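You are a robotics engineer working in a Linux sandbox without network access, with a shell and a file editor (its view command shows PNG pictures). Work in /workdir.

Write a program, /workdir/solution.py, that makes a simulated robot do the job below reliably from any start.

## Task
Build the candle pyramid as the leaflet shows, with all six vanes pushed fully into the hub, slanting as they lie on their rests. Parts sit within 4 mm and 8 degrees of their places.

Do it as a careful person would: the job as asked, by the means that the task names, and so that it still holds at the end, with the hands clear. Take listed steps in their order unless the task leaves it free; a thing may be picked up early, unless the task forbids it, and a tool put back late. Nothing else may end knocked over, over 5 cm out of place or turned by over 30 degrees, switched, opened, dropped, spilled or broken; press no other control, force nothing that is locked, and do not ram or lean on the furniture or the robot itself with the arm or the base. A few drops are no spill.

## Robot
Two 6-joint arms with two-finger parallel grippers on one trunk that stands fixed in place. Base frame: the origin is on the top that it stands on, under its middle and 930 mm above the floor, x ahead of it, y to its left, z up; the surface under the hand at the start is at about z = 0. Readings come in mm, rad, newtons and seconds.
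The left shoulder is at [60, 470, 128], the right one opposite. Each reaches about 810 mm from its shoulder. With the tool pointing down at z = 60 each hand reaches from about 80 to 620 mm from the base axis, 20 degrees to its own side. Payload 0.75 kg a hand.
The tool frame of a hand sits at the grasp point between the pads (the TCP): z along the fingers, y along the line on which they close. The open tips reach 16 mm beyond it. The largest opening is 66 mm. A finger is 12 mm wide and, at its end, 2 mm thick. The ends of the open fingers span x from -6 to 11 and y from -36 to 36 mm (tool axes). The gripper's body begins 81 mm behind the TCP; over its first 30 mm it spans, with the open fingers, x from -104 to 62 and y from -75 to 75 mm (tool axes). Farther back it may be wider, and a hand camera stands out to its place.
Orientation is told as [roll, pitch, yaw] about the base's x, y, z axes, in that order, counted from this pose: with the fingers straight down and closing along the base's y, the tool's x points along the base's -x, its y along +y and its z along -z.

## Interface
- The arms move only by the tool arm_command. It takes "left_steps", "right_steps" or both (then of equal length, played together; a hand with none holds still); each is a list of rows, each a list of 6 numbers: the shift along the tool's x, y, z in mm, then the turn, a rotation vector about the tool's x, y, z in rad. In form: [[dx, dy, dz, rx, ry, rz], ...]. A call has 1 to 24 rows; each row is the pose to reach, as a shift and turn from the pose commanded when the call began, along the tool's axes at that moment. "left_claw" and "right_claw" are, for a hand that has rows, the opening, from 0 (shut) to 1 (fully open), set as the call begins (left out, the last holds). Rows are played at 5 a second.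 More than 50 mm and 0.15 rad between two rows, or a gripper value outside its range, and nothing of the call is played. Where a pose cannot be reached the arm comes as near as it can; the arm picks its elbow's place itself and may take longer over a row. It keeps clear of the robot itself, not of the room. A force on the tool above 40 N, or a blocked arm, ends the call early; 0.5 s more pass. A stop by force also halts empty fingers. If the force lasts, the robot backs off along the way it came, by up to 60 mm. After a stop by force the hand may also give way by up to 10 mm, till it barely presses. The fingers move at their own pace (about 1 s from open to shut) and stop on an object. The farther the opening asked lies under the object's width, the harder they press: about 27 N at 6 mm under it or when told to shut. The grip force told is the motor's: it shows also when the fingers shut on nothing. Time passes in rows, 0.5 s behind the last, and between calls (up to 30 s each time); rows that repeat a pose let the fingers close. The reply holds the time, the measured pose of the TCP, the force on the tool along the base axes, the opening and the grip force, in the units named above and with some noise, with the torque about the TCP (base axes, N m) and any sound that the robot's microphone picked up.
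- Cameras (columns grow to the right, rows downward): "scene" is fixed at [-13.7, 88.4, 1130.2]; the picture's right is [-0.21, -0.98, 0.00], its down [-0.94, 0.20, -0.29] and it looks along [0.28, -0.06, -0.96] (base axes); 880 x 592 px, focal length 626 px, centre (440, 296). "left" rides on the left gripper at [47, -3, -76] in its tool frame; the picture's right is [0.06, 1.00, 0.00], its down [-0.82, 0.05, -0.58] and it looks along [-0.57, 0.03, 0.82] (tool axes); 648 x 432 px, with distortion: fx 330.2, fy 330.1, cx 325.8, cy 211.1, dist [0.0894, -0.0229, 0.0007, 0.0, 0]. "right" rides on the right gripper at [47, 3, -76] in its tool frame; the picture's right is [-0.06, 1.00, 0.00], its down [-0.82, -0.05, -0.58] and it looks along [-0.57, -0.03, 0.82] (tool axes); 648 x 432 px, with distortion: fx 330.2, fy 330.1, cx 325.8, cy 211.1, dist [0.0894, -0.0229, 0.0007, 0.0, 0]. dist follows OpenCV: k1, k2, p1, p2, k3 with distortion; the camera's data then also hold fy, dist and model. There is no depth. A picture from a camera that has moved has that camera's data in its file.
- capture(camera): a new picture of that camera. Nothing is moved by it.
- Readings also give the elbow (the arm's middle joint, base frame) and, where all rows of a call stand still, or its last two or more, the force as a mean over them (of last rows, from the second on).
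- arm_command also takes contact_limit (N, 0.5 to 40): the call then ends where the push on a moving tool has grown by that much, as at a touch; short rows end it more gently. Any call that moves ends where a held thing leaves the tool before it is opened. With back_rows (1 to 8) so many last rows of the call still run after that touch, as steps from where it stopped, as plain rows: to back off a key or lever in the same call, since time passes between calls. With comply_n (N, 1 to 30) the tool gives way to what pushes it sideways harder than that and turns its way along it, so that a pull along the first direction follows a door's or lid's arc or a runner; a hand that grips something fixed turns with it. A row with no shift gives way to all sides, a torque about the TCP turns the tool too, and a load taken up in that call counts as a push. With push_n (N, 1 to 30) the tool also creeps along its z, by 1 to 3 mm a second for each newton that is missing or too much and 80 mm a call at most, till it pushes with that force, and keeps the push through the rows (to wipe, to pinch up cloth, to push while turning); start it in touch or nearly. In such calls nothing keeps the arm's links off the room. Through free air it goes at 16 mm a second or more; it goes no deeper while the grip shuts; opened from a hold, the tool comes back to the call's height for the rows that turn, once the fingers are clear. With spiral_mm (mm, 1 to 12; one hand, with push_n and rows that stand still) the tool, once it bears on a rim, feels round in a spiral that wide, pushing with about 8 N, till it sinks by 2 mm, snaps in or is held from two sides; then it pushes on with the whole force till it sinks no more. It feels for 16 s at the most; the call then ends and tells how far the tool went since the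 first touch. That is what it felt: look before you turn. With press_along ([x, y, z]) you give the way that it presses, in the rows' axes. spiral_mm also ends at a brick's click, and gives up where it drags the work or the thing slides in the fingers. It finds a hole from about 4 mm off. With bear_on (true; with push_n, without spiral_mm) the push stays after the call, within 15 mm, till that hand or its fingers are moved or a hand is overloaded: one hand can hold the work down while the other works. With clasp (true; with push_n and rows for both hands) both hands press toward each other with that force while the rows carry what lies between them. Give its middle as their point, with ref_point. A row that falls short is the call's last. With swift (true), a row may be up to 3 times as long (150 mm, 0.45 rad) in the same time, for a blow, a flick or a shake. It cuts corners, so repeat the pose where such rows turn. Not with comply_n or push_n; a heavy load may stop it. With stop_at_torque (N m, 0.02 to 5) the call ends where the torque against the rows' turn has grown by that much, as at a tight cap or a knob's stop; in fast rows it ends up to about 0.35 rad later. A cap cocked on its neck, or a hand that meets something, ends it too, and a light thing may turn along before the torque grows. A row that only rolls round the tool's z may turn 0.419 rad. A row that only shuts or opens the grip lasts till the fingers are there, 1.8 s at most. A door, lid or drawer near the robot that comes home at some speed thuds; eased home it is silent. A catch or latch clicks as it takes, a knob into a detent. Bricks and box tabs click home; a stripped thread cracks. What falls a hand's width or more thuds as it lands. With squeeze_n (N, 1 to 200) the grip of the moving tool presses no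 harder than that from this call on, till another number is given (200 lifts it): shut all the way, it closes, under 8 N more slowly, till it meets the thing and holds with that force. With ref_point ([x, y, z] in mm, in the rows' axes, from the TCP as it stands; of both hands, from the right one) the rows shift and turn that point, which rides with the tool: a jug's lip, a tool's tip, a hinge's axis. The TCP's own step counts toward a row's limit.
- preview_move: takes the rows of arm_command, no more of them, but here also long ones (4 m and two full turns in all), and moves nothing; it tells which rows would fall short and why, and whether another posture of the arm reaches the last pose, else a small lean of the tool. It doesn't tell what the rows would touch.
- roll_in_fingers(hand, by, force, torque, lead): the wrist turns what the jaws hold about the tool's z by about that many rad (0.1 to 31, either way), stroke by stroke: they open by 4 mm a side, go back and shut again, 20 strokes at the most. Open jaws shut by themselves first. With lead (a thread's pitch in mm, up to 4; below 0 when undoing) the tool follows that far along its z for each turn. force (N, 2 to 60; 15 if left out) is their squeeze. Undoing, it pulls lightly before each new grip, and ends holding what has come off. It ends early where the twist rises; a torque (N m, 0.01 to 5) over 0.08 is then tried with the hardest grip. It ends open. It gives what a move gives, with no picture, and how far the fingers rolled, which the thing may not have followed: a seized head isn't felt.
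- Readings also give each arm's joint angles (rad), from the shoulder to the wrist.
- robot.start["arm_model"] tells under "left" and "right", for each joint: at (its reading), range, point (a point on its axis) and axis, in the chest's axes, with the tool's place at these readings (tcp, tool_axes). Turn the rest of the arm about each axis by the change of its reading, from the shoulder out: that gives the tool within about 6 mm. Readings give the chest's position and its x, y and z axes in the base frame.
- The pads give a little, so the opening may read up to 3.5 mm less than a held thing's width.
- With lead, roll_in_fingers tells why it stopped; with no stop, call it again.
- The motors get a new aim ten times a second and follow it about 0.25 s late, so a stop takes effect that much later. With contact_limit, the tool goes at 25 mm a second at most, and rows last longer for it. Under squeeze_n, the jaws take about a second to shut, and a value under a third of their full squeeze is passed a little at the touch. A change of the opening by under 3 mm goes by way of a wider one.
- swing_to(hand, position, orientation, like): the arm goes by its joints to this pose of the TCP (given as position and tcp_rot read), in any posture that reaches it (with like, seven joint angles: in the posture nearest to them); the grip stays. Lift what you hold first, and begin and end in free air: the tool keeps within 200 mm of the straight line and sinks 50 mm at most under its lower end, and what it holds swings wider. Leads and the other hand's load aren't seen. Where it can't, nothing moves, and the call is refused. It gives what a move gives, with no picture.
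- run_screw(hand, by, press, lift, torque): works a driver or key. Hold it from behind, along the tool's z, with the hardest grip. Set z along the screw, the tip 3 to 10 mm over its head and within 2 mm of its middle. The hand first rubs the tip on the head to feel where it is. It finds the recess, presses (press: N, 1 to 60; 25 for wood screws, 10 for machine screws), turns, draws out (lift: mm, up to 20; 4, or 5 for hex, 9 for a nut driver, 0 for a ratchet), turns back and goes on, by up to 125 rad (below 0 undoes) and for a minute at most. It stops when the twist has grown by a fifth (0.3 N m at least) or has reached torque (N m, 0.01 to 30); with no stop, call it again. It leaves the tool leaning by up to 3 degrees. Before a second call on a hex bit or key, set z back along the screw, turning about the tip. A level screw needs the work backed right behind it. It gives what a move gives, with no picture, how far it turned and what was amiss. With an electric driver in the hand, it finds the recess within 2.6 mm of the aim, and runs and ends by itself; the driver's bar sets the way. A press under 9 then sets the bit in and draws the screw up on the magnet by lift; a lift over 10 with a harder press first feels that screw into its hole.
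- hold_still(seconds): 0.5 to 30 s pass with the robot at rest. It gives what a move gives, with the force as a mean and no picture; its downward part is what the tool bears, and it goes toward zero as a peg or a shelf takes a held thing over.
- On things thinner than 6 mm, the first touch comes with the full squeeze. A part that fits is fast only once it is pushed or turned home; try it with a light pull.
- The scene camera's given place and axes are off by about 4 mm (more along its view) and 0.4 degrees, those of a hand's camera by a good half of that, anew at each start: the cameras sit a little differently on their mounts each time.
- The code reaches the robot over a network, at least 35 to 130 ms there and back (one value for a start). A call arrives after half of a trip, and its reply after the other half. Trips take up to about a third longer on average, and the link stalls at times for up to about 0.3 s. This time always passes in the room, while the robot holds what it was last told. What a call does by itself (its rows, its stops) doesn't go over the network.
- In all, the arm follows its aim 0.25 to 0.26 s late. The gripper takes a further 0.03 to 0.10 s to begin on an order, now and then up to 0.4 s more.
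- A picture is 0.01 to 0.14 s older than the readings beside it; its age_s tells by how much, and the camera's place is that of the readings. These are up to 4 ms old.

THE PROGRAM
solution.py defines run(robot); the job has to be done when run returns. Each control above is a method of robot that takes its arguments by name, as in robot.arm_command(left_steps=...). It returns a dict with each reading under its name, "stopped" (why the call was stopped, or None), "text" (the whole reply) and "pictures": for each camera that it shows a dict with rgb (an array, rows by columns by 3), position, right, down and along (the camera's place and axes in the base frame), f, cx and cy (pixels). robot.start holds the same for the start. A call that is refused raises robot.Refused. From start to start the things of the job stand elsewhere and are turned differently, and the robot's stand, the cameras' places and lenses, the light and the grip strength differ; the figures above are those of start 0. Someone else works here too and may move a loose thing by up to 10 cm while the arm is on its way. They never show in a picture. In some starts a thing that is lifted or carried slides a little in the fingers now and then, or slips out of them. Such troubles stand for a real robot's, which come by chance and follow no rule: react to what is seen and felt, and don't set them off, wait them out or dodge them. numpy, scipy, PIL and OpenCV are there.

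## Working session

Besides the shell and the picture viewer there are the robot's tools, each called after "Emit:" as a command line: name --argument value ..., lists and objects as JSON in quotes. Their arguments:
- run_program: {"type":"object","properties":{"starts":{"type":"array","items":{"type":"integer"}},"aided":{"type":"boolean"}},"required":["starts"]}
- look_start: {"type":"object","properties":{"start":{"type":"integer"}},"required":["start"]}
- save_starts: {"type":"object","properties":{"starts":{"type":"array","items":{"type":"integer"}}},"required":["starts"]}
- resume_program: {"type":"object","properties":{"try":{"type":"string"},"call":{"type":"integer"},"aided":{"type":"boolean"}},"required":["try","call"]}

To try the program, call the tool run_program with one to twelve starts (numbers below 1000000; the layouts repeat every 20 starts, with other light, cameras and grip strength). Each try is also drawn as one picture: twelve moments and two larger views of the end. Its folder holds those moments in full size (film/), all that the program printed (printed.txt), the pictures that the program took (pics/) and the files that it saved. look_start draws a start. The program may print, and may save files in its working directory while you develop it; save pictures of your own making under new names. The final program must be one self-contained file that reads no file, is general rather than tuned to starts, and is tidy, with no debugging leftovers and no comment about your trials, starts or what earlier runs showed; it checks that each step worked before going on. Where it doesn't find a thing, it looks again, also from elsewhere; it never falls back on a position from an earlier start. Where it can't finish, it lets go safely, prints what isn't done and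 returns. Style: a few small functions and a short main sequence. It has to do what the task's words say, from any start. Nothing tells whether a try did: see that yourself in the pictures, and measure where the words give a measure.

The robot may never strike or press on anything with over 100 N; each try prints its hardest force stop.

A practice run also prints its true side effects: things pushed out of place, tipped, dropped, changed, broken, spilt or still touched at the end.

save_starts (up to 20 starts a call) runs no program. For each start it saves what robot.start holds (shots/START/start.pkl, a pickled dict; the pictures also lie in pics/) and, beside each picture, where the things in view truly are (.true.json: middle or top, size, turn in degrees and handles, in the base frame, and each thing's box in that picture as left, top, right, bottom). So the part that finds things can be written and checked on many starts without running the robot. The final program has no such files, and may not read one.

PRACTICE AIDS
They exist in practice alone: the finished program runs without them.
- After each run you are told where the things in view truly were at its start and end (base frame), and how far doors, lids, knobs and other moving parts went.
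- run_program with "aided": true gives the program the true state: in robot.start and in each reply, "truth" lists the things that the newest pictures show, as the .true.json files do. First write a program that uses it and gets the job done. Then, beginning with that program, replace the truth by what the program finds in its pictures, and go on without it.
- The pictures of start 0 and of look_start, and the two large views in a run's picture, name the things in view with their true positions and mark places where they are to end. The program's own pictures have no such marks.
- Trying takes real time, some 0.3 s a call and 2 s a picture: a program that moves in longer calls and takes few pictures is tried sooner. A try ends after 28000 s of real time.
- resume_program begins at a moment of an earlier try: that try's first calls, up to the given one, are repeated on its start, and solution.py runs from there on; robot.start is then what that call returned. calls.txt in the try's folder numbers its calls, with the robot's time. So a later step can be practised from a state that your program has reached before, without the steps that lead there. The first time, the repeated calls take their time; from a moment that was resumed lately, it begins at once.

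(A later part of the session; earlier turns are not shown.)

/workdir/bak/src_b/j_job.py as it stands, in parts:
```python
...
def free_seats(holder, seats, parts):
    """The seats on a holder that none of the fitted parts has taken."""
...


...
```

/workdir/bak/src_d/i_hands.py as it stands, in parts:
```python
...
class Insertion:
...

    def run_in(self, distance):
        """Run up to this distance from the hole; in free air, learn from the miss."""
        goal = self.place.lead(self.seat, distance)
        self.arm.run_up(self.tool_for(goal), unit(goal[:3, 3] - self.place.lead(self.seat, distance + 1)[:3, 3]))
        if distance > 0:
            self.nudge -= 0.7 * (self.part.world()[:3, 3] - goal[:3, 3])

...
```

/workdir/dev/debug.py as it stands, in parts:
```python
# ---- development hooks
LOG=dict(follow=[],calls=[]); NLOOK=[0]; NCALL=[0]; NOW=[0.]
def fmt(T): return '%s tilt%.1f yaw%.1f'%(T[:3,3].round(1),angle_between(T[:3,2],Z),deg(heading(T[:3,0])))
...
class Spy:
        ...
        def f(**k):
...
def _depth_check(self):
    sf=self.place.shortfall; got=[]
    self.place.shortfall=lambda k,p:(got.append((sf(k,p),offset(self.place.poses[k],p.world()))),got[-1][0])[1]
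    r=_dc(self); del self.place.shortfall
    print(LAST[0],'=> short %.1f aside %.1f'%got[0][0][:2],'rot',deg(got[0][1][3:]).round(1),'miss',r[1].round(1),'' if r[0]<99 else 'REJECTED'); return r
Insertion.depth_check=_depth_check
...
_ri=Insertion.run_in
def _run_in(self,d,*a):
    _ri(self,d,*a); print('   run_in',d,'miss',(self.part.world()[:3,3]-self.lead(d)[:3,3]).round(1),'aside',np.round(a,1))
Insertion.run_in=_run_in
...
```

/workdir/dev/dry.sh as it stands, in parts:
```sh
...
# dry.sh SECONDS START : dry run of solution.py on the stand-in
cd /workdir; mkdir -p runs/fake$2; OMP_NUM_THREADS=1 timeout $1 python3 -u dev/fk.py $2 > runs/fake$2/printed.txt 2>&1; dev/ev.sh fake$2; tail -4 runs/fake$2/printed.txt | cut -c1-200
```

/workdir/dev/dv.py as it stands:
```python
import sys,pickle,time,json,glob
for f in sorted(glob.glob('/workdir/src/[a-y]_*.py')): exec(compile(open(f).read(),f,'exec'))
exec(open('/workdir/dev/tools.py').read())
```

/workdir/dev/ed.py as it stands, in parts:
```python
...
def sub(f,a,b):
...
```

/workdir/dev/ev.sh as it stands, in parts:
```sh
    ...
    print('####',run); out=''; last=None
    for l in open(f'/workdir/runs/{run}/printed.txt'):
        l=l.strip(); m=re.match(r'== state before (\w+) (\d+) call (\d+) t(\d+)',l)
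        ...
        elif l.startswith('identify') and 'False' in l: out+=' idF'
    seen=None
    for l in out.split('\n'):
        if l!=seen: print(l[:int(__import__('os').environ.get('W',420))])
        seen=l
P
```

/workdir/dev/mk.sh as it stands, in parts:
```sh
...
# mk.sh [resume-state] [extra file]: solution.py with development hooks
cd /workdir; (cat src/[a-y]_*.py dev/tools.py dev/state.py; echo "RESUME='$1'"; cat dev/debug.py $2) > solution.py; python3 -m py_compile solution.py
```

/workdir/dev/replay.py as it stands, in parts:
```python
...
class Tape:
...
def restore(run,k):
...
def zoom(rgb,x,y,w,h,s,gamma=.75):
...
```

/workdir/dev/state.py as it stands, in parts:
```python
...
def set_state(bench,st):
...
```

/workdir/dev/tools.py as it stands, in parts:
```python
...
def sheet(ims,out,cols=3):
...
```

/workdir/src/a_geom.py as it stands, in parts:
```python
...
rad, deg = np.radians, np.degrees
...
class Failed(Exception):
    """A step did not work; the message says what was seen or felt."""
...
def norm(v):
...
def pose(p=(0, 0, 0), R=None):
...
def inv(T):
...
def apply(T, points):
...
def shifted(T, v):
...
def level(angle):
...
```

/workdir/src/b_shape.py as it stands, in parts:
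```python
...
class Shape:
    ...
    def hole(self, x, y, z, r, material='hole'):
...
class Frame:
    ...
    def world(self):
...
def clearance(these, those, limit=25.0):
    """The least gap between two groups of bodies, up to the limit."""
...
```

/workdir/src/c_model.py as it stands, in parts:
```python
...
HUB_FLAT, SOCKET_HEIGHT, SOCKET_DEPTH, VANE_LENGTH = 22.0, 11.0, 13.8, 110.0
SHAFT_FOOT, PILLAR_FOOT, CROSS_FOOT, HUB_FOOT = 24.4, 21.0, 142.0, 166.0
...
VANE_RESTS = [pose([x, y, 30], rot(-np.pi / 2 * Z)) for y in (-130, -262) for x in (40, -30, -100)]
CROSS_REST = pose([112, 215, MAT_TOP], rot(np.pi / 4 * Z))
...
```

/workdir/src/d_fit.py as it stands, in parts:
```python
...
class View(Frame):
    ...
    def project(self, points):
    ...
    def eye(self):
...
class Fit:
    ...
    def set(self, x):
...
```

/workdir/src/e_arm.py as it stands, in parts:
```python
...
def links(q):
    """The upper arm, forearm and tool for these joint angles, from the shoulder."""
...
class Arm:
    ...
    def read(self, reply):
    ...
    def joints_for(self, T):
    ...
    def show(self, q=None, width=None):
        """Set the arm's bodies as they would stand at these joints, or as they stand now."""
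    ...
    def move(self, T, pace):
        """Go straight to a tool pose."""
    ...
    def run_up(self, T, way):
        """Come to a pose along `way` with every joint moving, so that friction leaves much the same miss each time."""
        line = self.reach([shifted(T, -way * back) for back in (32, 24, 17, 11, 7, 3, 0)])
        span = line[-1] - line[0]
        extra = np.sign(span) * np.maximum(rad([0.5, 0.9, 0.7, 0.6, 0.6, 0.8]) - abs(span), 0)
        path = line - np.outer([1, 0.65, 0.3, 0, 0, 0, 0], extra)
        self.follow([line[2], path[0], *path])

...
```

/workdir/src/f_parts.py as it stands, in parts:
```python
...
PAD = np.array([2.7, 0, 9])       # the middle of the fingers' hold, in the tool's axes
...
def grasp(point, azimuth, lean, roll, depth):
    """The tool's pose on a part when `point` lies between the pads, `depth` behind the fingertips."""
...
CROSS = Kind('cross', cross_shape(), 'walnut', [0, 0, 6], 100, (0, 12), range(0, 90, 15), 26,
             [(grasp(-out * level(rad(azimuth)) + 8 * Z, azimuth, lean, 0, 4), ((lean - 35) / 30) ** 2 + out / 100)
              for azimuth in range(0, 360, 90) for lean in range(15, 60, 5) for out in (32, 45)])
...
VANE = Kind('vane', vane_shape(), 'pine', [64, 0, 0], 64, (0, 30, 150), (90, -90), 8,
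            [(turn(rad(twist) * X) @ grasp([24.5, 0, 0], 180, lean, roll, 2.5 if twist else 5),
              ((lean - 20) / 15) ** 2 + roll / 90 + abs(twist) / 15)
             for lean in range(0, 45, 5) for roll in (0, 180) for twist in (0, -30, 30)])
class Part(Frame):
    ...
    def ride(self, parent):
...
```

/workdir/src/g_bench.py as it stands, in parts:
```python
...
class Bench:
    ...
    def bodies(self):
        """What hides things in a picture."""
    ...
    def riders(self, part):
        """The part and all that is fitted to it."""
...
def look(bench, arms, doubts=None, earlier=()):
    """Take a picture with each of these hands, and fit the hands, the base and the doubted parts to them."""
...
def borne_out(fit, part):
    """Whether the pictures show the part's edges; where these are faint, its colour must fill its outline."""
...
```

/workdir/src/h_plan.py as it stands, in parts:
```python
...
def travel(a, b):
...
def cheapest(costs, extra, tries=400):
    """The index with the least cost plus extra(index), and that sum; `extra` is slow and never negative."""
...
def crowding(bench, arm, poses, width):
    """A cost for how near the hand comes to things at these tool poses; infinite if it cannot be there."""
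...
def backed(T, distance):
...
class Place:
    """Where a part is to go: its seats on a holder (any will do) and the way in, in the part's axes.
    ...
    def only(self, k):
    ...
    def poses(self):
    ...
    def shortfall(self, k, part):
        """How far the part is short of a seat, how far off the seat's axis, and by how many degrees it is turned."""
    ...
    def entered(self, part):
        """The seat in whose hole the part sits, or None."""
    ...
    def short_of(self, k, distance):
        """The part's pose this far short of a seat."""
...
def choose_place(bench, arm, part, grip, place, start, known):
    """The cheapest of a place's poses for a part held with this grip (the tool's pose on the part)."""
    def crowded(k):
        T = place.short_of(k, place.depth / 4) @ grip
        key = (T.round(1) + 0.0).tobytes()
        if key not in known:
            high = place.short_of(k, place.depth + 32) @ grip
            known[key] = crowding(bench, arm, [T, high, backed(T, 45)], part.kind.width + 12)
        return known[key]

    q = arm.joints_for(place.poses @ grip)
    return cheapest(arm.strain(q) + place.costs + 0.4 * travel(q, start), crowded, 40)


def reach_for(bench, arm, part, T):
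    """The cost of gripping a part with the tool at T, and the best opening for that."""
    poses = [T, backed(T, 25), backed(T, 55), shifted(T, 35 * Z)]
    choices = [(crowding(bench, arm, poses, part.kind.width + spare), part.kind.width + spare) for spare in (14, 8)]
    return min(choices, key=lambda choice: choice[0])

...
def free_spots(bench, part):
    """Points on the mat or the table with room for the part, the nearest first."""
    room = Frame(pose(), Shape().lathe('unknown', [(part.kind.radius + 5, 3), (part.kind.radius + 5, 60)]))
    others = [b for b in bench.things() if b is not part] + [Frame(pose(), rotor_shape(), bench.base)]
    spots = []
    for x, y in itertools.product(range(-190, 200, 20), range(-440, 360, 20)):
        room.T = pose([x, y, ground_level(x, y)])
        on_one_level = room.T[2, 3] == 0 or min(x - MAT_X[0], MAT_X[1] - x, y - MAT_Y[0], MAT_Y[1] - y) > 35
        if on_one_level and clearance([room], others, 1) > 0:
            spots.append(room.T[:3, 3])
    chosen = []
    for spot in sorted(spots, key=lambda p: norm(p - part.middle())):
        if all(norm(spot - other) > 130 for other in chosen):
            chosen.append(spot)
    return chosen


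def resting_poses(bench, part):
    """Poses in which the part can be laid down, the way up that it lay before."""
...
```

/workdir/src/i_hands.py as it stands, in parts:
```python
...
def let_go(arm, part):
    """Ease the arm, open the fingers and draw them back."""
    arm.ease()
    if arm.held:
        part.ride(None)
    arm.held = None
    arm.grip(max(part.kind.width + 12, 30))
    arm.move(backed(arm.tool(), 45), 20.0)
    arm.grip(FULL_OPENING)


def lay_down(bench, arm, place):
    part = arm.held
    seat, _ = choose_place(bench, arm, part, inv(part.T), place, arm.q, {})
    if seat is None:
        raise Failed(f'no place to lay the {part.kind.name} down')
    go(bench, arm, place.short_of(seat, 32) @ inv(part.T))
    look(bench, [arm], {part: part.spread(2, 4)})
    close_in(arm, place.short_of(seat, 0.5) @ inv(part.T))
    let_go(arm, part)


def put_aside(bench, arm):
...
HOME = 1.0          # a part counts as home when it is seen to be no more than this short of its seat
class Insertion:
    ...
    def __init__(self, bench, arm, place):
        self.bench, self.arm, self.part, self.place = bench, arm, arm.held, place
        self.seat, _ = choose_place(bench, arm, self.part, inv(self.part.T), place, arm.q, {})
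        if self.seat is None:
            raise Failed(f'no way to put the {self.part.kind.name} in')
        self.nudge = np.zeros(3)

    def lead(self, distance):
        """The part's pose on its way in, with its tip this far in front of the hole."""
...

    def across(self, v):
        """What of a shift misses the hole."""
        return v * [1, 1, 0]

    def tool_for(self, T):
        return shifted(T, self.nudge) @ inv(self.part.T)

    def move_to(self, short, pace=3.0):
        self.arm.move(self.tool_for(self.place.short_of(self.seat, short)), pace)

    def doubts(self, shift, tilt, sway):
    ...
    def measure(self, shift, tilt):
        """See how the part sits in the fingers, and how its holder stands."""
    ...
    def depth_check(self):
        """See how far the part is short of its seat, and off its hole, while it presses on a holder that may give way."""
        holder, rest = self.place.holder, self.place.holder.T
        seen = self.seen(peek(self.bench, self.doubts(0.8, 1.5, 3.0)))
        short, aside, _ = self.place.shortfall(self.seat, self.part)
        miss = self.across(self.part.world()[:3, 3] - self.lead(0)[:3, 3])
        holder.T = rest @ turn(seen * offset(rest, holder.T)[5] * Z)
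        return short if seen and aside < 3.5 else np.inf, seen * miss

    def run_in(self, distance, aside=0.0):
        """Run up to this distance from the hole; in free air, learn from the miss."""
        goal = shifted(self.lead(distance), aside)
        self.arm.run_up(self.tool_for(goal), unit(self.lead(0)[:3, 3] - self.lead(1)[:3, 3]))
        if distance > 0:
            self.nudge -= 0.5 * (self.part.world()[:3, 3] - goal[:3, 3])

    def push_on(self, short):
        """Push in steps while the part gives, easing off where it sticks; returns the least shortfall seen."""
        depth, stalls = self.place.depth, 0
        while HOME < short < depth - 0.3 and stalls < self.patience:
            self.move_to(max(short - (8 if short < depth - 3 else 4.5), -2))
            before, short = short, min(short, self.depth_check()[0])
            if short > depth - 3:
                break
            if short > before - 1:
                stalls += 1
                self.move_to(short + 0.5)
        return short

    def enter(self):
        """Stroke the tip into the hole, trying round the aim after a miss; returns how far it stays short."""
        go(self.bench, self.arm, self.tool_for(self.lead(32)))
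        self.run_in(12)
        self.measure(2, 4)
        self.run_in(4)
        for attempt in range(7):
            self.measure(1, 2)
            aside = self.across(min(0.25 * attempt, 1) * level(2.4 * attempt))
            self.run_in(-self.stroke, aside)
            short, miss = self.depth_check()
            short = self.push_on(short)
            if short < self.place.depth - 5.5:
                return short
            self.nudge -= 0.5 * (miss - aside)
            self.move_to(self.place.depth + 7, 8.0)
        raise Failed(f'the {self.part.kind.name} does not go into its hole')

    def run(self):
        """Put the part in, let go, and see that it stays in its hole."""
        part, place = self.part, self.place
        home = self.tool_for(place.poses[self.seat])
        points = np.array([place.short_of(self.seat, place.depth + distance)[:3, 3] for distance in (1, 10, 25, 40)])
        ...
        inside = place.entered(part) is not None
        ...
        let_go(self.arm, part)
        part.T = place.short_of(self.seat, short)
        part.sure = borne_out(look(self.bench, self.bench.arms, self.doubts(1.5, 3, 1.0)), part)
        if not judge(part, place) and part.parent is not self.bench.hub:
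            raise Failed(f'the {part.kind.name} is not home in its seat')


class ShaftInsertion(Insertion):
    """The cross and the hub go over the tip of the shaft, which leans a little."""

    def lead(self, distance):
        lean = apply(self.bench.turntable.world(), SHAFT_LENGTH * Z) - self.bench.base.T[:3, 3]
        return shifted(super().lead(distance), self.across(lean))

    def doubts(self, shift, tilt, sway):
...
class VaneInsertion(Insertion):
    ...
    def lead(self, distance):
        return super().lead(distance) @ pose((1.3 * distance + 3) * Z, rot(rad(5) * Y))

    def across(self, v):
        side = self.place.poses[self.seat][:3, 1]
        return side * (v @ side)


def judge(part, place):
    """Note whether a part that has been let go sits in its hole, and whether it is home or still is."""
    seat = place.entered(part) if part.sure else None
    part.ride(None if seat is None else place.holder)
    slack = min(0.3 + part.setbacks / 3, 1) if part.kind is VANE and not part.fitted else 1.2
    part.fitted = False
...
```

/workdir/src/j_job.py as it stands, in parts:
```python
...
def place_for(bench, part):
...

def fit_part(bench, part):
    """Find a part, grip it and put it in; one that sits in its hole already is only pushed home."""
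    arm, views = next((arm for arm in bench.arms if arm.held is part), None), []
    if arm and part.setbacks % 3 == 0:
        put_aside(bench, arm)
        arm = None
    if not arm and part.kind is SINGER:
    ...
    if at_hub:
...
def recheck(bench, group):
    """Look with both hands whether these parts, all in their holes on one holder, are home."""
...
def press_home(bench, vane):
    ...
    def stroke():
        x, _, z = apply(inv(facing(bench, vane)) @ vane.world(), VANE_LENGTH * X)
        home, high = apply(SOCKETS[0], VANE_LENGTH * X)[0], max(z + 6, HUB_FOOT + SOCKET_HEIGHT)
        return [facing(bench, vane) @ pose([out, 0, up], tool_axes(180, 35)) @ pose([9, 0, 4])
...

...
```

View /tmp/z.png

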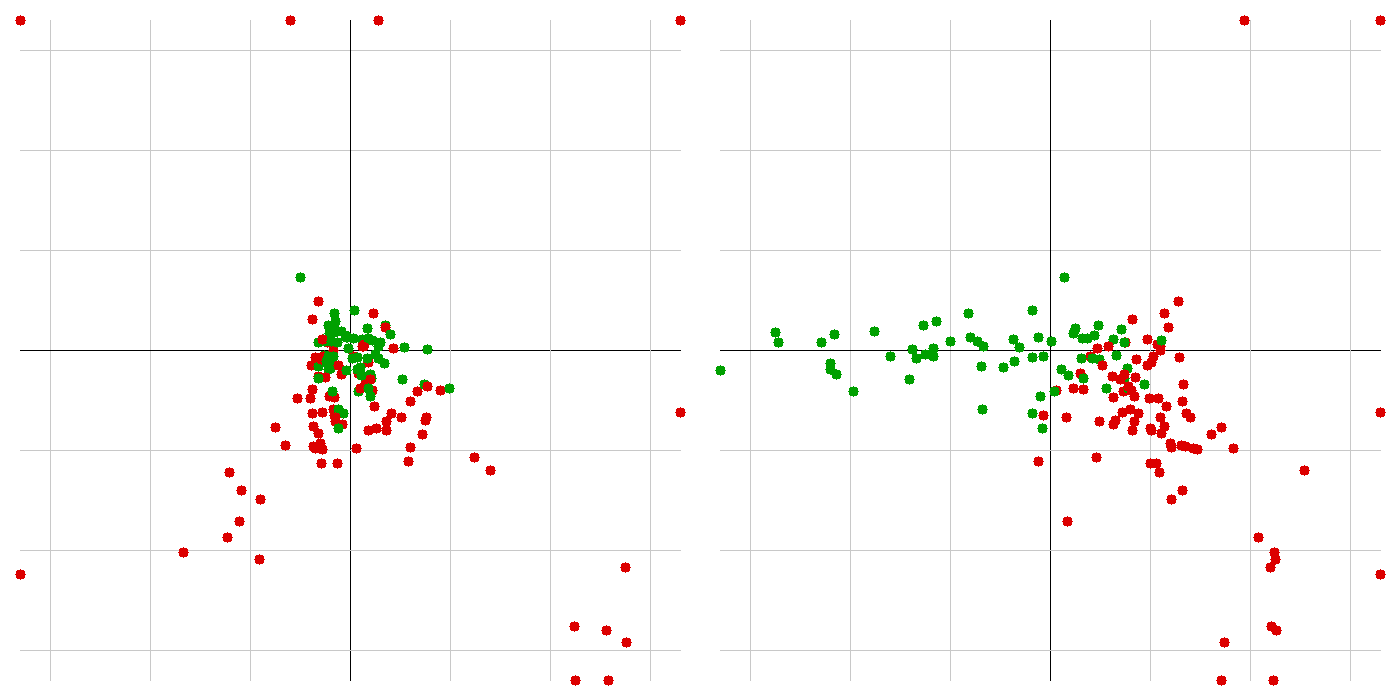

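```bash
cd /workdir; f(){ awk -v a="state before vane $2" '$0~a{f=1;n=0} f&&n++<'$3 runs/018_start$1/printed.txt | sed -E 's/ cpu.*//; s/marks [0-9.\/]+ base [0-9.]+//' | cut -c1-190; echo; }; f 74 14 8; f 74 15 12; f 68 15 8; f 71 12 10
```

```text
== state before vane 14 call 600 t798
 judged vane False short 217.2 aside 201.9 turned 21.8
 grasp vane right [ -30. -262.   30.] tilt0.0 yaw-90.0 az90 lean20 dn cost 1.7
 look140 c602 t803 r 2.0mm 0.17d  | vane 0.85/112 d1.0,0.7 [ -30.4 -261.8   29.1] tilt0.5 yaw-90.5
  gripped 9.2
   run_in 12 miss [-0.4 -0.5 -1.1] aside []
 look141 c612 t817 l 1.7mm 0.68d r 1.0mm 0.10d  | vane 0.85/230 d3.1,14.5 [-19.6 -25.8 199.3] tilt15.2 yaw-132.1 | hub 0.91/160 d0.2,0.5 [  0.1   0.2 166.2] tilt3.4 yaw-68.2
   run_in 4 miss [-0.3 -0.1 -0.7] aside []

== state before vane 15 call 646 t855
 judged vane False short 251.8 aside 182.4 turned 38.3
 grasp vane right [-100. -262.   30.] tilt0.0 yaw-90.0 az144 lean36 dn cost 3.3
 look150 c648 t860 r 1.9mm 0.23d  | vane 0.99/147 d1.3,0.8 [-100.8 -261.6   29. ] tilt0.7 yaw-90.4
  gripped 9.4
   run_in 12 miss [ 0.9 -1.1 -1.4] aside []
 look151 c658 t875 l 1.3mm 0.69d r 0.8mm 0.07d  | vane 0.56/151 d1.5,1.2 [-18.8 -26.9 198. ] tilt2.4 yaw-129.3 | hub 0.86/168 d0.3,0.3 [  0.    0.2 166.2] tilt3.4 yaw-128.2
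   run_in 4 miss [ 0.3 -0.4 -0.9] aside []
 look152 c661 t878 l 0.6mm 0.02d r 1.1mm 0.14d  | vane 0.60/171 d0.1,0.1 [-16.1 -20.3 186.2] tilt2.2 yaw-128.1 | hub 0.84/157 d0.1,0.2 [  0.1   0.  166.1] tilt3.3 yaw-128.3
   run_in -3.5 miss [0.6 0.3 0.9] aside [[ 0. -0.  0.]]
 peek153 c664 t881 | vane 0.65/162 d0.8,0.5 | hub 0.82/127 d1.2,3.1 => short 11.2 aside 0.1 rot [ 1.1  2.2 -0.6] miss [-0.  0.  0.] 
 peek154 c667 t883 | vane 0.57/141 d1.2,0.3 | hub 0.81/129 d0.7,2.9 => short 8.9 aside 0.9 rot [ 1.9 -0.7 -2.1] miss [-0.4  0.3  0. ] 

== state before vane 15 call 868 t985
 judged vane False short 258.3 aside 172.7 turned 33.7
 grasp vane right [-100. -262.   30.] tilt0.0 yaw-90.0 az90 lean20 dn cost 2.3
 look224 c870 t990 r 1.0mm 0.07d  | vane 0.81/104 d1.3,0.9 [-100.4 -262.5   28.9] tilt0.7 yaw-90.6
  gripped 10.0
   run_in 12 miss [-2.5  0.3 -0.2] aside []
 look225 c880 t1005 l 2.3mm 0.33d r 1.2mm 0.09d  | vane 0.76/206 d5.8,14.2 [-17.6 -26.3 201.8] tilt14.6 yaw-128.6 | hub 0.82/132 d0.2,0.8 [  0.5   0.2 166.3] tilt3.0 yaw55.6
   run_in 4 miss [ 0.1 -0.   0.3] aside []

== state before vane 12 call 476 t642
 judged vane False short 155.0 aside 148.6 turned 33.0
 grasp vane right [-100. -130.   30.] tilt0.0 yaw-90.0 az90 lean20 dn cost 1.4
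 look114 c478 t647 r 1.2mm 0.16d  | vane 0.90/138 d1.0,0.8 [-100.2 -129.7   29.1] tilt0.5 yaw-90.6
  gripped 6.9
   run_in 12 miss [ 0.1 -0.4 -1.2] aside []
 look115 c488 t662 l 1.5mm 0.35d r 1.4mm 0.04d  | vane 0.72/197 d9.4,23.6 [-21.9 -30.2 203.3] tilt28.2 yaw-121.2 | hub 0.75/120 d0.3,0.9 [  0.1   0.1 166.2] tilt2.6 yaw-2.1
   run_in 4 miss [-0.2  0.1  1. ] aside []
 look116 c491 t666 l 0.5mm 0.06d r 0.6mm 0.18d  | vane 0.74/207 d0.3,0.6 [-14.5 -21.  186.3] tilt5.6 yaw-122.3 | hub 0.66/113 d0.3,1.6 [  0.1   0.4 166.1] tilt1.7 yaw-0.8
   run_in -3.5 miss [-0.1  0.5  1.9] aside [[ 0. -0.  0.]]
== state before vane 12 call 494 t669
Setback: no way to put the vane in
== state before vane 12 call 494 t669
Setback: no way to put the vane in
== state before vane 12 call 494 t669
staging aside
Setback: no place to lay the vane down
== state before vane 12 call 494 t669
Setback: no way to put the vane in
== state before vane 12 call 494 t669
Setback: no way to put the vane in
== state before vane 12 call 494 t669
staging aside
Setback: no place to lay the vane down
== state before vane 12 call 494 t669
Setback: no way to put the vane in
== state before vane 12 call 494 t669
Setback: no way to put the vane in
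== state before vane 12 call 494 t669
staging aside
Setback: no place to lay the vane down
== state before vane 12 call 494 t669
Setback: no way to put the vane in
== state before vane 12 call 494 t669
Setback: no way to put the vane in
== state before vane 12 call 494 t669
staging aside
Setback: no place to lay the vane down
== state before vane 12 call 494 t669
Setback: no way to put the vane in
== state before vane 12 call 494 t669
Setback: no way to put the vane in
== state before vane 12 call 494 t669
staging aside
Setback: no place to lay the vane down
== state before vane 12 call 494 t669
Setback: no way to put the vane in
== state before vane 12 call 494 t669
Setback: no way to put the vane in
== state before vane 12 call 494 t669
staging aside
Setback: no place to lay the vane down
== state before vane 12 call 494 t669
Setback: no way to put the vane in
== state before vane 12 call 494 t669
Setback: no way to put the vane in
== state before vane 12 call 494 t669
staging aside
Setback: no place to lay the vane down
== state before vane 12 call 494 t669
Setback: no way to put the vane in
== state before vane 12 call 494 t669
Setback: no way to put the vane in
== state before vane 12 call 494 t669
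staging aside
Setback: no place to lay the vane down
== state before vane 12 call 494 t669
Setback: no way to put the vane in
== state before vane 12 call 494 t669
Setback: no way to put the vane in
== state before vane 12 call 494 t669
staging aside
Setback: no place to lay the vane down
== state before vane 12 call 494 t669
Setback: no way to put the vane in
== state before vane 12 call 494 t669
Setback: no way to put the vane in
== state before vane 12 call 494 t669
staging aside
Setback: no place to lay the vane down
== state before vane 12 call 494 t669
Setback: no way to put the vane in
== state before vane 12 call 494 t669
Setback: no way to put the vane in
== state before vane 12 call 494 t669
staging aside
Setback: no place to lay the vane down
Stopped: the vane step could not be finished
staging aside
While clearing the hands: no place to lay the vane down
Not in place: 4 x vane
```

```bash
cd /workdir; cat > /tmp/z2.py <<'E'
exec(open('/workdir/dev/replay.py').read())
import sys
ims=[]
for run,k in [('018_start74',141),('018_start68',225),('018_start71',115),('018_start68',166)]:
    b,arms,d=restore(run,k)
    fit=look(b,arms,d)
    vane=[p for p in d if p.kind is VANE][0]; tip=apply(vane.world(),26*X)
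    print(run,'pad on vane',apply(inv(vane.T),PAD),'width',b.right.width)
    for v in fit.views:
        x,y=v.project(tip[None])[0].astype(int); r=int(32*v.f[0]/norm(tip-v.eye()))
        im=zoom(v.rgb,max(x-r,0),max(y-r,0),2*r,2*r,340/(2*r)); 
        ims.append(im)
sheet(ims,'/tmp/z.png',4)
E
OMP_NUM_THREADS=1 python3 /tmp/z2.py; sed -n 130,153p src/c_model.py
```

```text
018_start74 pad on vane [26.43  0.09 -1.02] width 8.6
018_start68 pad on vane [27.87  0.35 -0.27] width 9.3
018_start71 pad on vane [21.16  0.11  2.6 ] width 6.7
018_start68 pad on vane [24.1  -0.03  0.53] width 6.9
    return Shape().lathe('unknown', [(90, 70), (90, 170)], pose([60, -470, 0])).lathe(
        'unknown', [(90, 70), (90, 170)], pose([60, 470, 0]))


def finger_shape(side):
    """A finger, from its inner face; only the edges that show sharply are given."""
    c = np.array([(8.2, 0, 16), (-1.85, 0, 16), (8.2, 1.5, 16), (-1.85, 1.5, 16),
                  (22.5, 7, -55), (-27.3, 7, -55), (22.5, 32.6, -55), (-27.3, 32.6, -55)]) * [1, side, 1]
    s = Shape().block('robot', c)
    for a, b in ((0, 1), (1, 5), (2, 6)):
        s.line(c[a], c[b])
    s.corners = np.vstack([c[:4] + (c[4:] - c[:4]) * share for share in np.linspace(0, 1, 18)])
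    s.lathe('robot', [(9.6, 7), (9.6, 30)], pose([15.5, 0, -47]) @ turn(-side * np.pi / 2 * X), edges=False)
    return s.box('robot', (-27, 23), (7 * side, 30 * side), (-68, -55), edges=False)


def gripper_shape():
    s = Shape().box('robot', (-27, 22), (-75, 75), (-105, -68)).box('robot', (22, 62), (-13, 13), (-98, -66))
    s.box('robot', (-107, -55), (-27, 27), (-147, -99)).box('robot', (-55, 25), (-24, 24), (-150, -105))
    return s.box('robot', (-32, 34), (-31, 31), (-215, -150))


def link_shape():
    return Shape().box('robot', (-28, 28), (-32, 32), (-25, 325))
```

View /tmp/z.png

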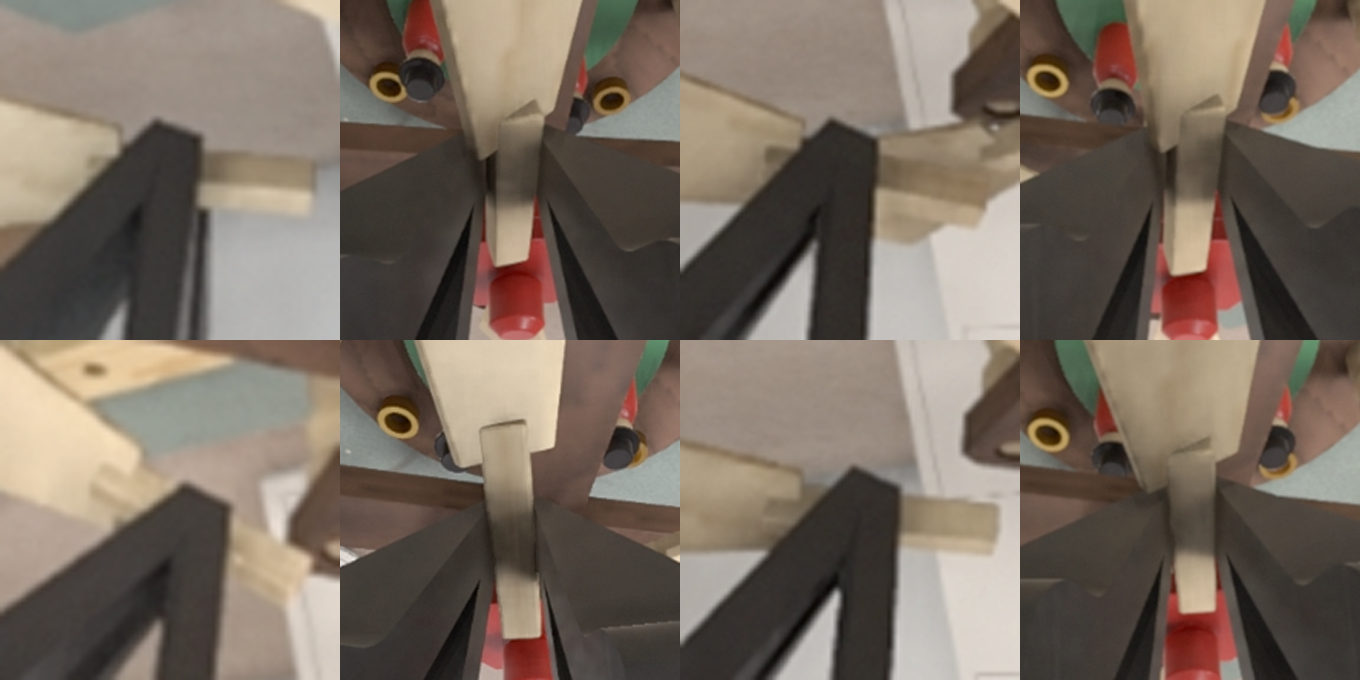

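```bash
cd /workdir; cp -r src bak/src_f; cat > /tmp/e.py <<'E'
exec(open('dev/ed.py').read())
sub('f_parts.py','grasp([24.5, 0, 0], 180','grasp([24, 0, 0], 180')
sub('h_plan.py','''    def crowded(k):
        T = place.short_of(k, place.depth / 4) @ grip
        key = (T.round(1) + 0.0).tobytes()
        if key not in known:
            high = place.short_of(k, place.depth + 32) @ grip
            known[key] = crowding(bench, arm, [T, high, backed(T, 45)], part.kind.width + 12)
        return known[key]

    q = arm.joints_for(place.poses @ grip)
    return cheapest(arm.strain(q) + place.costs + 0.4 * travel(q, start), crowded, 40)
''','''    def crowded(k):
        T = place.short_of(k, place.depth / 4) @ grip
        key = (T.round(1) + 0.0).tobytes()
        if key not in known:
            known[key] = crowding(bench, arm, [T, high[k], backed(T, 45)], part.kind.width + 12)
        return known[key]

    high = pose(30 * Z) @ place.short_of(slice(None), place.depth + 20) @ grip
    q = arm.joints_for(place.poses @ grip)
    strain = np.maximum(arm.strain(q), arm.strain(arm.joints_for(high)))
    return cheapest(strain + place.costs + 0.4 * travel(q, start), crowded, 40)


def seat_for(bench, arm, place):
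    """The best of a place's seats for the part as the arm holds it now, or None."""
    return choose_place(bench, arm, arm.held, inv(arm.held.T), place, arm.q, {})[0] if len(place.seats) else None
''')
sub('h_plan.py','range(-440, 360, 20)','range(-520, 540, 20)')
sub('i_hands.py','''    seat, _ = choose_place(bench, arm, part, inv(part.T), place, arm.q, {})
    if seat is None:
        raise Failed(f'no place''','''    seat = seat_for(bench, arm, place)
    if seat is None:
        raise Failed(f'no place''')
sub('i_hands.py','''    part = arm.held
    lay_down(bench, arm, Place(bench.mat, resting_poses(bench, part), 0, -part.lying[2]))
    part.sure = False
''','''    """Lay the part down, on an empty rest if there is one for it."""
    part = arm.held
    rests = free_seats(None, {VANE: VANE_RESTS, CROSS: [CROSS_REST]}.get(part.kind, []), bench.parts)
    seats = rests + resting_poses(bench, part)
    lay_down(bench, arm, Place(bench.mat, seats, 0, -part.lying[2], 5.0 * (np.arange(len(seats)) >= len(rests))))
''')
sub('i_hands.py','''        self.seat, _ = choose_place(bench, arm, self.part, inv(self.part.T), place, arm.q, {})
        if self.seat is None:
            raise Failed(f'no way to put the {self.part.kind.name} in')
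        self.nudge = np.zeros(3)
''','''        self.seat, self.nudge = self.seat_in(place), np.zeros(3)

    def seat_in(self, place):
        seat = seat_for(self.bench, self.arm, place)
        if seat is None:
            raise Failed(f'no way to put the {self.part.kind.name} in as it is held')
        return seat
''')
sub('i_hands.py','''            self.measure(1, 2)
''','''            self.measure(1, 2)
            self.seat_in(self.place.only(self.seat))
''')
sub('i_hands.py','''        part.T = place.short_of(self.seat, short)
        part.sure = borne_out(look(self.bench, self.bench.arms, self.doubts(1.5, 3, 1.0)), part)
        if not judge(part, place) and part.parent is not self.bench.hub:
            raise Failed(f'the {part.kind.name} is not home in its seat')
''','''        part.T = place.short_of(self.seat, short)
        if not self.stays():
            raise Failed(f'the {part.kind.name} is not home in its seat')

    def stays(self):
        self.part.sure = borne_out(look(self.bench, self.bench.arms, self.doubts(1.5, 3, 1.0)), self.part)
        return judge(self.part, self.place)
''')
sub('i_hands.py','''        return side * (v @ side)
''','''        return side * (v @ side)

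    def stays(self):
        """The hub may swing as the fingers open; a vane that is not quite home is pressed in later."""
        self.part.ride(self.bench.hub)
        recheck(self.bench, self.bench.riders(self.bench.hub)[1:])
        return self.part.parent is self.bench.hub
''')
sub('j_job.py','''def fit_part(bench, part):''','''def free_hand(bench, arm):
    """Leave the part in the hole that it is well into, or else lay it down."""
    part, place = arm.held, place_for(bench, arm.held)
    seat = place.entered(part)
    if seat is not None and place.shortfall(seat, part)[0] < place.depth - 4:
        let_go(arm, part)
    else:
        put_aside(bench, arm)
    part.sure = False


def fit_part(bench, part):''')
sub('j_job.py','''    if arm and part.setbacks % 3 == 0:
        put_aside(bench, arm)
''','''    if arm and (part.setbacks % 3 == 0 or seat_for(bench, arm, place_for(bench, part)) is None):
        free_hand(bench, arm)
''')
sub('j_job.py','''            if arm.held:
                put_aside(bench, arm)
''','''            if arm.held:
                free_hand(bench, arm)
''')
E
python3 /tmp/e.py; cat dev/ed.py; cat src/a_geom.py | sed -n 1,89p
```

```text
import re
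def sub(f,a,b):
    f=f if '/' in f else 'src/'+f
    s=open(f).read(); assert s.count(a)==1,(f,a,s.count(a))
    open(f,'w').write(s.replace(a,b))
import collections
import contextlib
import functools
import itertools

import cv2
import numpy as np
from scipy.sparse.csgraph import dijkstra
from scipy.spatial import ConvexHull
from scipy.spatial.transform import Rotation

rad, deg = np.radians, np.degrees
X, Y, Z = np.eye(3)


class Failed(Exception):
    """A step did not work; the message says what was seen or felt."""


# ---------------------------------------------------------------- poses (4 x 4, mm)

def unit(v):
    return v / np.maximum(np.linalg.norm(v, axis=-1, keepdims=True), 1e-12)


def norm(v):
    return float(np.linalg.norm(v))


def wrap(angle, period=2 * np.pi):
    return (angle + period / 2) % period - period / 2


def pose(p=(0, 0, 0), R=None):
    T = np.eye(4)
    T[:3, 3] = p
    if R is not None:
        T[:3, :3] = R
    return T


def rot(v):
    return cv2.Rodrigues(np.asarray(v, float))[0]


def turn(v):
    return pose(R=rot(v))


def inv(T):
    return pose(-T[:3, :3].T @ T[:3, 3], T[:3, :3].T)


def apply(T, points):
    return np.asarray(points, float) @ T[:3, :3].T + T[:3, 3]


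def step(v):
    """The pose for a shift and a rotation vector."""
    return pose(v[:3], rot(v[3:]))


def offset(A, B):
    """Shift and rotation vector that lead from A to B, along A's axes."""
    D = inv(A) @ B
    return np.r_[D[:3, 3], Rotation.from_matrix(D[:3, :3]).as_rotvec()]


def shifted(T, v):
    return pose(T[:3, 3] + v, T[:3, :3])


def rot_between(a, b):
    axis = np.cross(a, b)
    if norm(axis) < 1e-9 and a @ b < 0:
        return rot(np.pi * unit(np.cross(a, [0.6, 0.8, 0.01])))
    return rot(unit(axis) * np.arctan2(norm(axis), a @ b))


def angle_between(a, b):
    return deg(np.arctan2(norm(np.cross(a, b)), a @ b))


def heading(v):
    return np.arctan2(v[1], v[0])


def level(angle):
    return np.array([np.cos(angle), np.sin(angle), 0.0])
```

```bash
cd /workdir; cat > /tmp/e.py <<'E'
exec(open('dev/ed.py').read())
sub('e_arm.py','''(32, 24, 17, 11, 7, 3, 0)])''','''(32, 24, 17, 11, 7, 4.5, 2.7, 1.2, 0)])''')
sub('e_arm.py','''[1, 0.65, 0.3, 0, 0, 0, 0]''','''[1, 0.65, 0.3, 0, 0, 0, 0, 0, 0]''')
sub('i_hands.py','''    def across(self, v):
        """What of a shift misses the hole."""
        return v * [1, 1, 0]

    def tool_for(self, T):
        return shifted(T, self.nudge) @ inv(self.part.T)

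    def move_to(self, short, pace=3.0):
        self.arm.move(self.tool_for(self.place.short_of(self.seat, short)), pace)
''','''    def tool_for(self, T):
        return shifted(T, self.nudge) @ inv(self.part.T)

    def move_to(self, short, pace=3.0, rise=0.0):
        self.arm.move(self.tool_for(shifted(self.place.short_of(self.seat, short), rise * Z)), pace)
''')
sub('i_hands.py','''        miss = self.across(self.part.world()[:3, 3] - self.lead(0)[:3, 3])
''','''        miss = np.clip((self.part.world() - self.place.short_of(self.seat, short))[:3, 3], -1.5, 1.5)
''')
sub('i_hands.py','''    def run_in(self, distance, aside=0.0):
        """Run up to this distance from the hole; in free air, learn from the miss."""
        goal = shifted(self.lead(distance), aside)
''','''    def run_in(self, distance):
        """Run up to this distance from the hole; in free air, learn from the miss."""
        goal = self.lead(distance)
''')
sub('i_hands.py','''    def push_on(self, short):
        """Push in steps while the part gives, easing off where it sticks; returns the least shortfall seen."""
        depth, stalls = self.place.depth, 0
        while HOME < short < depth - 0.3 and stalls < self.patience:
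            self.move_to(max(short - (8 if short < depth - 3 else 4.5), -2))
''','''    def push_on(self, short, rise=0.0):
        """Push in steps while the part gives, easing off where it sticks; returns the least shortfall seen.

        A tip that is barely in is pushed gently, and lifted by `rise` off the rim that it bears on.
        """
        depth, stalls = self.place.depth, 0
        while HOME < short < depth - 0.3 and stalls < self.patience:
            barely = short > depth - 3
            self.move_to(max(short - (4.5 if barely else 8), -2), rise=rise * barely)
''')
sub('i_hands.py','''        """Stroke the tip into the hole, trying round the aim after a miss; returns how far it stays short."""''',
'''        """Stroke the tip into the hole, aiming anew after each miss; returns how far it stays short."""''')
sub('i_hands.py','''        for attempt in range(7):
''','''        for _ in range(7):
''')
sub('i_hands.py','''            aside = self.across(min(0.25 * attempt, 1) * level(2.4 * attempt))
            self.run_in(-self.stroke, aside)
            short, miss = self.depth_check()
            short = self.push_on(short)
''','''            self.run_in(-self.stroke)
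            short, miss = self.depth_check()
            short = self.push_on(short, np.clip(-2 * miss[2], -1.5, 1.5))
''')
sub('i_hands.py','''0.5 * (miss - aside)''','''0.5 * miss''')
sub('i_hands.py','''self.across(lean))''','''lean * [1, 1, 0])''')
sub('i_hands.py','''(1.3 * distance + 3) * Z''','''(1.3 * distance + 3.8) * Z''')
sub('i_hands.py','''    def across(self, v):
        side = self.place.poses[self.seat][:3, 1]
        return side * (v @ side)

''','')
sub('j_job.py','max(z + 6, HUB_FOOT + SOCKET_HEIGHT)','max(z + 6, HUB_FOOT + SOCKET_HEIGHT + 9)')
sub('dev/debug.py','''def _run_in(self,d,*a):
    _ri(self,d,*a); print('   run_in',d,'miss',(self.part.world()[:3,3]-self.lead(d)[:3,3]).round(1),'aside',np.round(a,1))''','''def _run_in(self,d):
    _ri(self,d); print('   run_in',d,'miss',(self.part.world()[:3,3]-self.lead(d)[:3,3]).round(1),'nudge',self.nudge.round(1))''')
sub('dev/debug.py','''LOG=dict(''','''_print=print; LOGFILE=[]
def print(*a):
    if not LOGFILE: LOGFILE.append(open('log.txt','w'))
    _print(*a,file=LOGFILE[0],flush=True)
    if str(a[0]).startswith(('Stopped','Not in','The pyr')): _print(*a)
LOG=dict(''')
sub('dev/debug.py',''''rot',deg(got[0][1][3:]).round(1),'miss',r[1].round(1),''',''''rot',deg(got[0][1][3:]).round(1),'off',got[0][1][:3].round(1),''')
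sub('dev/ev.sh','''open(f'/workdir/runs/{run}/printed.txt')''','''open(f'/workdir/runs/{run}/'+('log.txt' if __import__('os').path.exists(f'/workdir/runs/{run}/log.txt') else 'printed.txt'))''')
sub('dev/ev.sh','''    seen=None
    for l in out.split('\\n'):
        if l!=seen: print(l[:int(__import__('os').environ.get('W',420))])
        seen=l''','''    seen=set()
    for l in out.split('\\n'):
        if l not in seen: print(l[:int(__import__('os').environ.get('W',420))])
        seen.add(l)''')
E
python3 /tmp/e.py; cat dev/fk.py; grep -n "meet\|grasp singer\|state before singer" runs/018_start70/printed.txt | cut -c1-260 | head -24
```

```text
import sys,re
src=open('/workdir/dev/fake.py').read().replace("os.chdir('/tmp/fake'+sys.argv[1]); run(Fake())","")
exec(src)
os.chdir('/tmp/fake'+sys.argv[1]); f=Fake()
if RESUME:
    stt=pickle.load(open('/workdir/runs/'+RESUME,'rb')); set_state(f.b,stt)
    for a in f.b.arms:
        a.error=np.zeros(18); a.camera.T=a.nominal_camera; f.cmd[a.name]=a.shoulder@links(a.aim)[2]; a.show()
        stt['arms'][a is f.b.right].update(error=np.zeros(18),cam=a.nominal_camera)
    def load_state(b,_): set_state(b,pickle.loads(pickle.dumps(stt)))
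    f.start=dict(st,**f.reply())
run(f)
27:== state before singer 2 call 65 t95
32: grasp singer left [-165.8 -366.3    9.5] tilt88.1 yaw-179.5 None cost inf cpu1.4
34: grasp singer right [-165.8 -366.3    9.5] tilt88.1 yaw-179.5 az-179 lean17 up cost 13.7 cpu2.8
36:  ! call 75 arm_command None ["right hand out of reach, approached as far as the arm can: row 2 (row 2: the arm would meet the robot's body; short by 4.0 mm and 0.0 rad)"]
38:== state before singer 3 call 76 t128
43: grasp singer right [ 132.  -387.3   10.1] tilt90.3 yaw85.1 az90 lean15 up cost 4.0 cpu1.9
46:== state before singer 4 call 84 t138
51: grasp singer left [-200.2 -158.3    0. ] tilt0.2 yaw0.0 az-60 lean35 dn cost 0.3 cpu1.7
63:== state before singer 2 call 118 t190
68: grasp singer left [-165.3 -366.3    9.6] tilt88.7 yaw-179.6 None cost inf cpu1.1
70: grasp singer right [-165.3 -366.3    9.6] tilt88.7 yaw-179.6 az-178 lean16 up cost 14.1 cpu2.8
72:  ! call 128 arm_command None ["right hand out of reach, approached as far as the arm can: row 3 (row 3: the arm would meet the robot's body; short by 5.0 mm and 0.0 rad)"]
74:== state before singer 3 call 129 t222
79: grasp singer right [ 119.  -455.1   10.6] tilt91.1 yaw19.4 az19 lean41 up cost 3.3 cpu1.2
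94:== state before singer 2 call 172 t285
99: grasp singer left [-165.5 -367.5    7.7] tilt79.8 yaw-178.2 None cost inf cpu0.9
101: grasp singer right [-165.5 -367.5    7.7] tilt79.8 yaw-178.2 az-125 lean19 dn cost 9.4 cpu2.6
103:  ! call 182 arm_command None ["right hand out of reach, approached as far as the arm can: row 8 (row 8: the arm would meet the robot's body; short by 5.0 mm and 0.017 rad)"]
105:== state before singer 2 call 183 t320
110: grasp singer left [-165.2 -366.5    9.6] tilt88.6 yaw165.9 None cost inf cpu0.6
112: grasp singer right [-165.2 -366.5    9.6] tilt88.6 yaw165.9 az-179 lean16 up cost 13.9 cpu3.0
114:  ! call 194 arm_command None ["right hand out of reach, approached as far as the arm can: row 2 (row 2: the arm would meet the robot's body; short by 4.0 mm and 0.0 rad)"]
116:== state before singer 2 call 195 t349
121: grasp singer left [-166.4 -366.6    9. ] tilt85.6 yaw175.7 None cost inf cpu0.7
```

```bash
cd /workdir; grep -l "meet the robot" runs/0*/printed.txt; grep -h -A3 "meet the robot" runs/0*/printed.txt | grep -c "state before"; cat > /tmp/k.py <<'E'
exec(open('/workdir/dev/replay.py').read())
import re
b=Bench(Tape('018_start70',0))
def info(a,q):
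    a.error=np.zeros(18); a.show(q,30); inv_s=inv(b.stand.T@a.shoulder)
    pts=np.vstack([apply(inv_s@f.world(),f.shape.skin) for f in a.bodies[:3]])
    r=np.hypot(pts[:,0],pts[:,1]); k=np.argmin(np.linalg.norm(pts,axis=1))
    return np.r_[clearance(a.bodies[:3],[b.shoulders],100),clearance(a.bodies[:3],[a.upper],100),clearance(a.bodies[:3],[b.stand],100),r[pts[:,2]<40].min(initial=999),pts[k],apply(inv_s,a.hand.T[:3,3])]
for f in sorted(glob.glob('runs/01[4-8]*/printed.txt')):
    run=f.split('/')[1]; pend=0
    for l in open(f):
        if 'meet the robot' in l: pend=l.split('short by')[1][:7]; side='left' if 'left hand' in l else 'right'
        m=re.match(r'== state .* call (\d+)',l)
        if m and pend:
            set_state(b,pickle.load(open(f'runs/{run}/S{int(m[1]):04d}.pkl','rb'))); a=getattr(b,side)
            print(run,m[1],pend,deg(a.q).round(0),info(a,a.q).round(0)); pend=0
good=[]
for f in sorted(glob.glob('runs/01[78]*/log.pkl')):
    for e in pickle.load(open(f,'rb'))['follow']:
        a=getattr(b,e[0]); T=links(e[5])[2]
        if norm(T[:2,3])<260 and T[2,3]<0: good.append((f[5:16],e[5],info(a,e[5])))
good.sort(key=lambda g:g[2][0])
for g in good[:14]: print('ok',g[0],deg(g[1]).round(0),g[2].round(0))
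E
OMP_NUM_THREADS=1 python3 /tmp/k.py
```

```text
runs/016_start30/printed.txt
runs/018_start70/printed.txt
8
016_start30 80  5.0 mm [ 28. -23. 142.  -4.  63. 175.] [ 14.  56.  52. 168.  75.  48.  57. 180.  81. -42.]
016_start30 113  7.0 mm [ 16. -13.  87.  11. 125.  29.] [100. 100. 100. 999. 180.  75. 190. 195.  89. 202.]
016_start30 366  5.0 mm [-169.  -75.  142.   21.   93.  -79.] [ 12.  36.  44. 999. -20. -65.  77. -50. -84.  79.]
018_start70 76  4.0 mm [ 29. -14. 149.   9.  59.  21.] [  20.   56.   19.  110.   76.   79.  -20.  117.   95. -100.]
018_start70 129  5.0 mm [ 28. -13. 150.  10.  57.  20.] [  20.   56.   20.  110.   77.   79.  -24.  117.   95. -106.]
018_start70 183  5.0 mm [  51.  -17.  148.   -7.   63. -126.] [ 10.  43.  26. 100.  89.  47.   1. 110. 102. -86.]
018_start70 195  4.0 mm [ 28. -14. 149.  10.  59.  21.] [  21.   56.   20.  111.   77.   80.  -19.  118.   95. -100.]
018_start70 207  7.0 mm [ 28. -13. 149.  10.  59.  20.] [  20.   56.   20.  110.   78.   79.  -21.  118.   94. -102.]
018_start70 219  7.0 mm [ 28. -13. 149.  10.  58.  20.] [  21.   57.   20.  111.   77.   80.  -22.  118.   95. -103.]
018_start70 231  8.0 mm [ 27. -13. 149.  10.  59.  20.] [  20.   56.   20.  110.   77.   78.  -21.  118.   94. -102.]
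ok 018_start70 [  23.   -2.  144.   13.   67. -167.] [   6.   42.   19.   96.   73.   62.   33.  114.   94. -106.]
ok 018_start70 [  22.   -2.  141.   13.   71. -167.] [  9.  48.  25. 113.  83.  63.  45. 123.  94. -94.]
ok 018_start70 [  23.   -8.  141.   13.   76. -165.] [ 19.  43.  32. 127.  74.  63.  67. 113.  95. -72.]
ok 017_start42 [  57.  -23.  138.   -1.   60. -154.] [ 20.  75.  57. 175.  44. 105.  64. 128. 189. -24.]
ok 017_start41 [ 32. -31. 147.  18.  52. -73.] [ 21.  66.  46. 120.  74.  97.  35. 150. 152. -36.]
ok 018_start70 [ 28. -15. 149.   9.  60.  20.] [ 21.  55.  21. 111.  77.  79. -15. 118.  95. -95.]
ok 018_start70 [ 28. -15. 149.   9.  61.  21.] [ 21.  55.  21. 111.  79.  79. -14. 119.  94. -95.]
ok 018_start70 [ 27. -14. 148.  10.  61.  20.] [ 21.  56.  21. 111.  79.  78. -14. 120.  94. -95.]
ok 018_start68 [115.  -4. 151. -45.  60. -32.] [ 22.  63.  32. 113.  -5. 113.  -9.  47. 193. -99.]
ok 018_start70 [ 27. -14. 148.  10.  61.  20.] [ 22.  56.  21. 112.  79.  79. -14. 120.  94. -95.]
ok 018_start68 [112. -10. 150. -44.  64. -39.] [ 22.  68.  45. 113.  -4. 114.   7.  57. 193. -74.]
ok 018_start68 [119. -11. 147. -38.  69. -38.] [ 22.  69.  48. 113.  -5. 113.   2.  24. 191. -64.]
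ok 018_start71 [ 85.  -2. 140. -19.  74. 155.] [ 22.  63.  37. 126.   2. 126. -10.  74. 147. -83.]
ok 018_start70 [ 27. -14. 148.  10.  60.  20.] [ 23.  56.  22. 113.  80.  80. -14. 120.  95. -95.]
```

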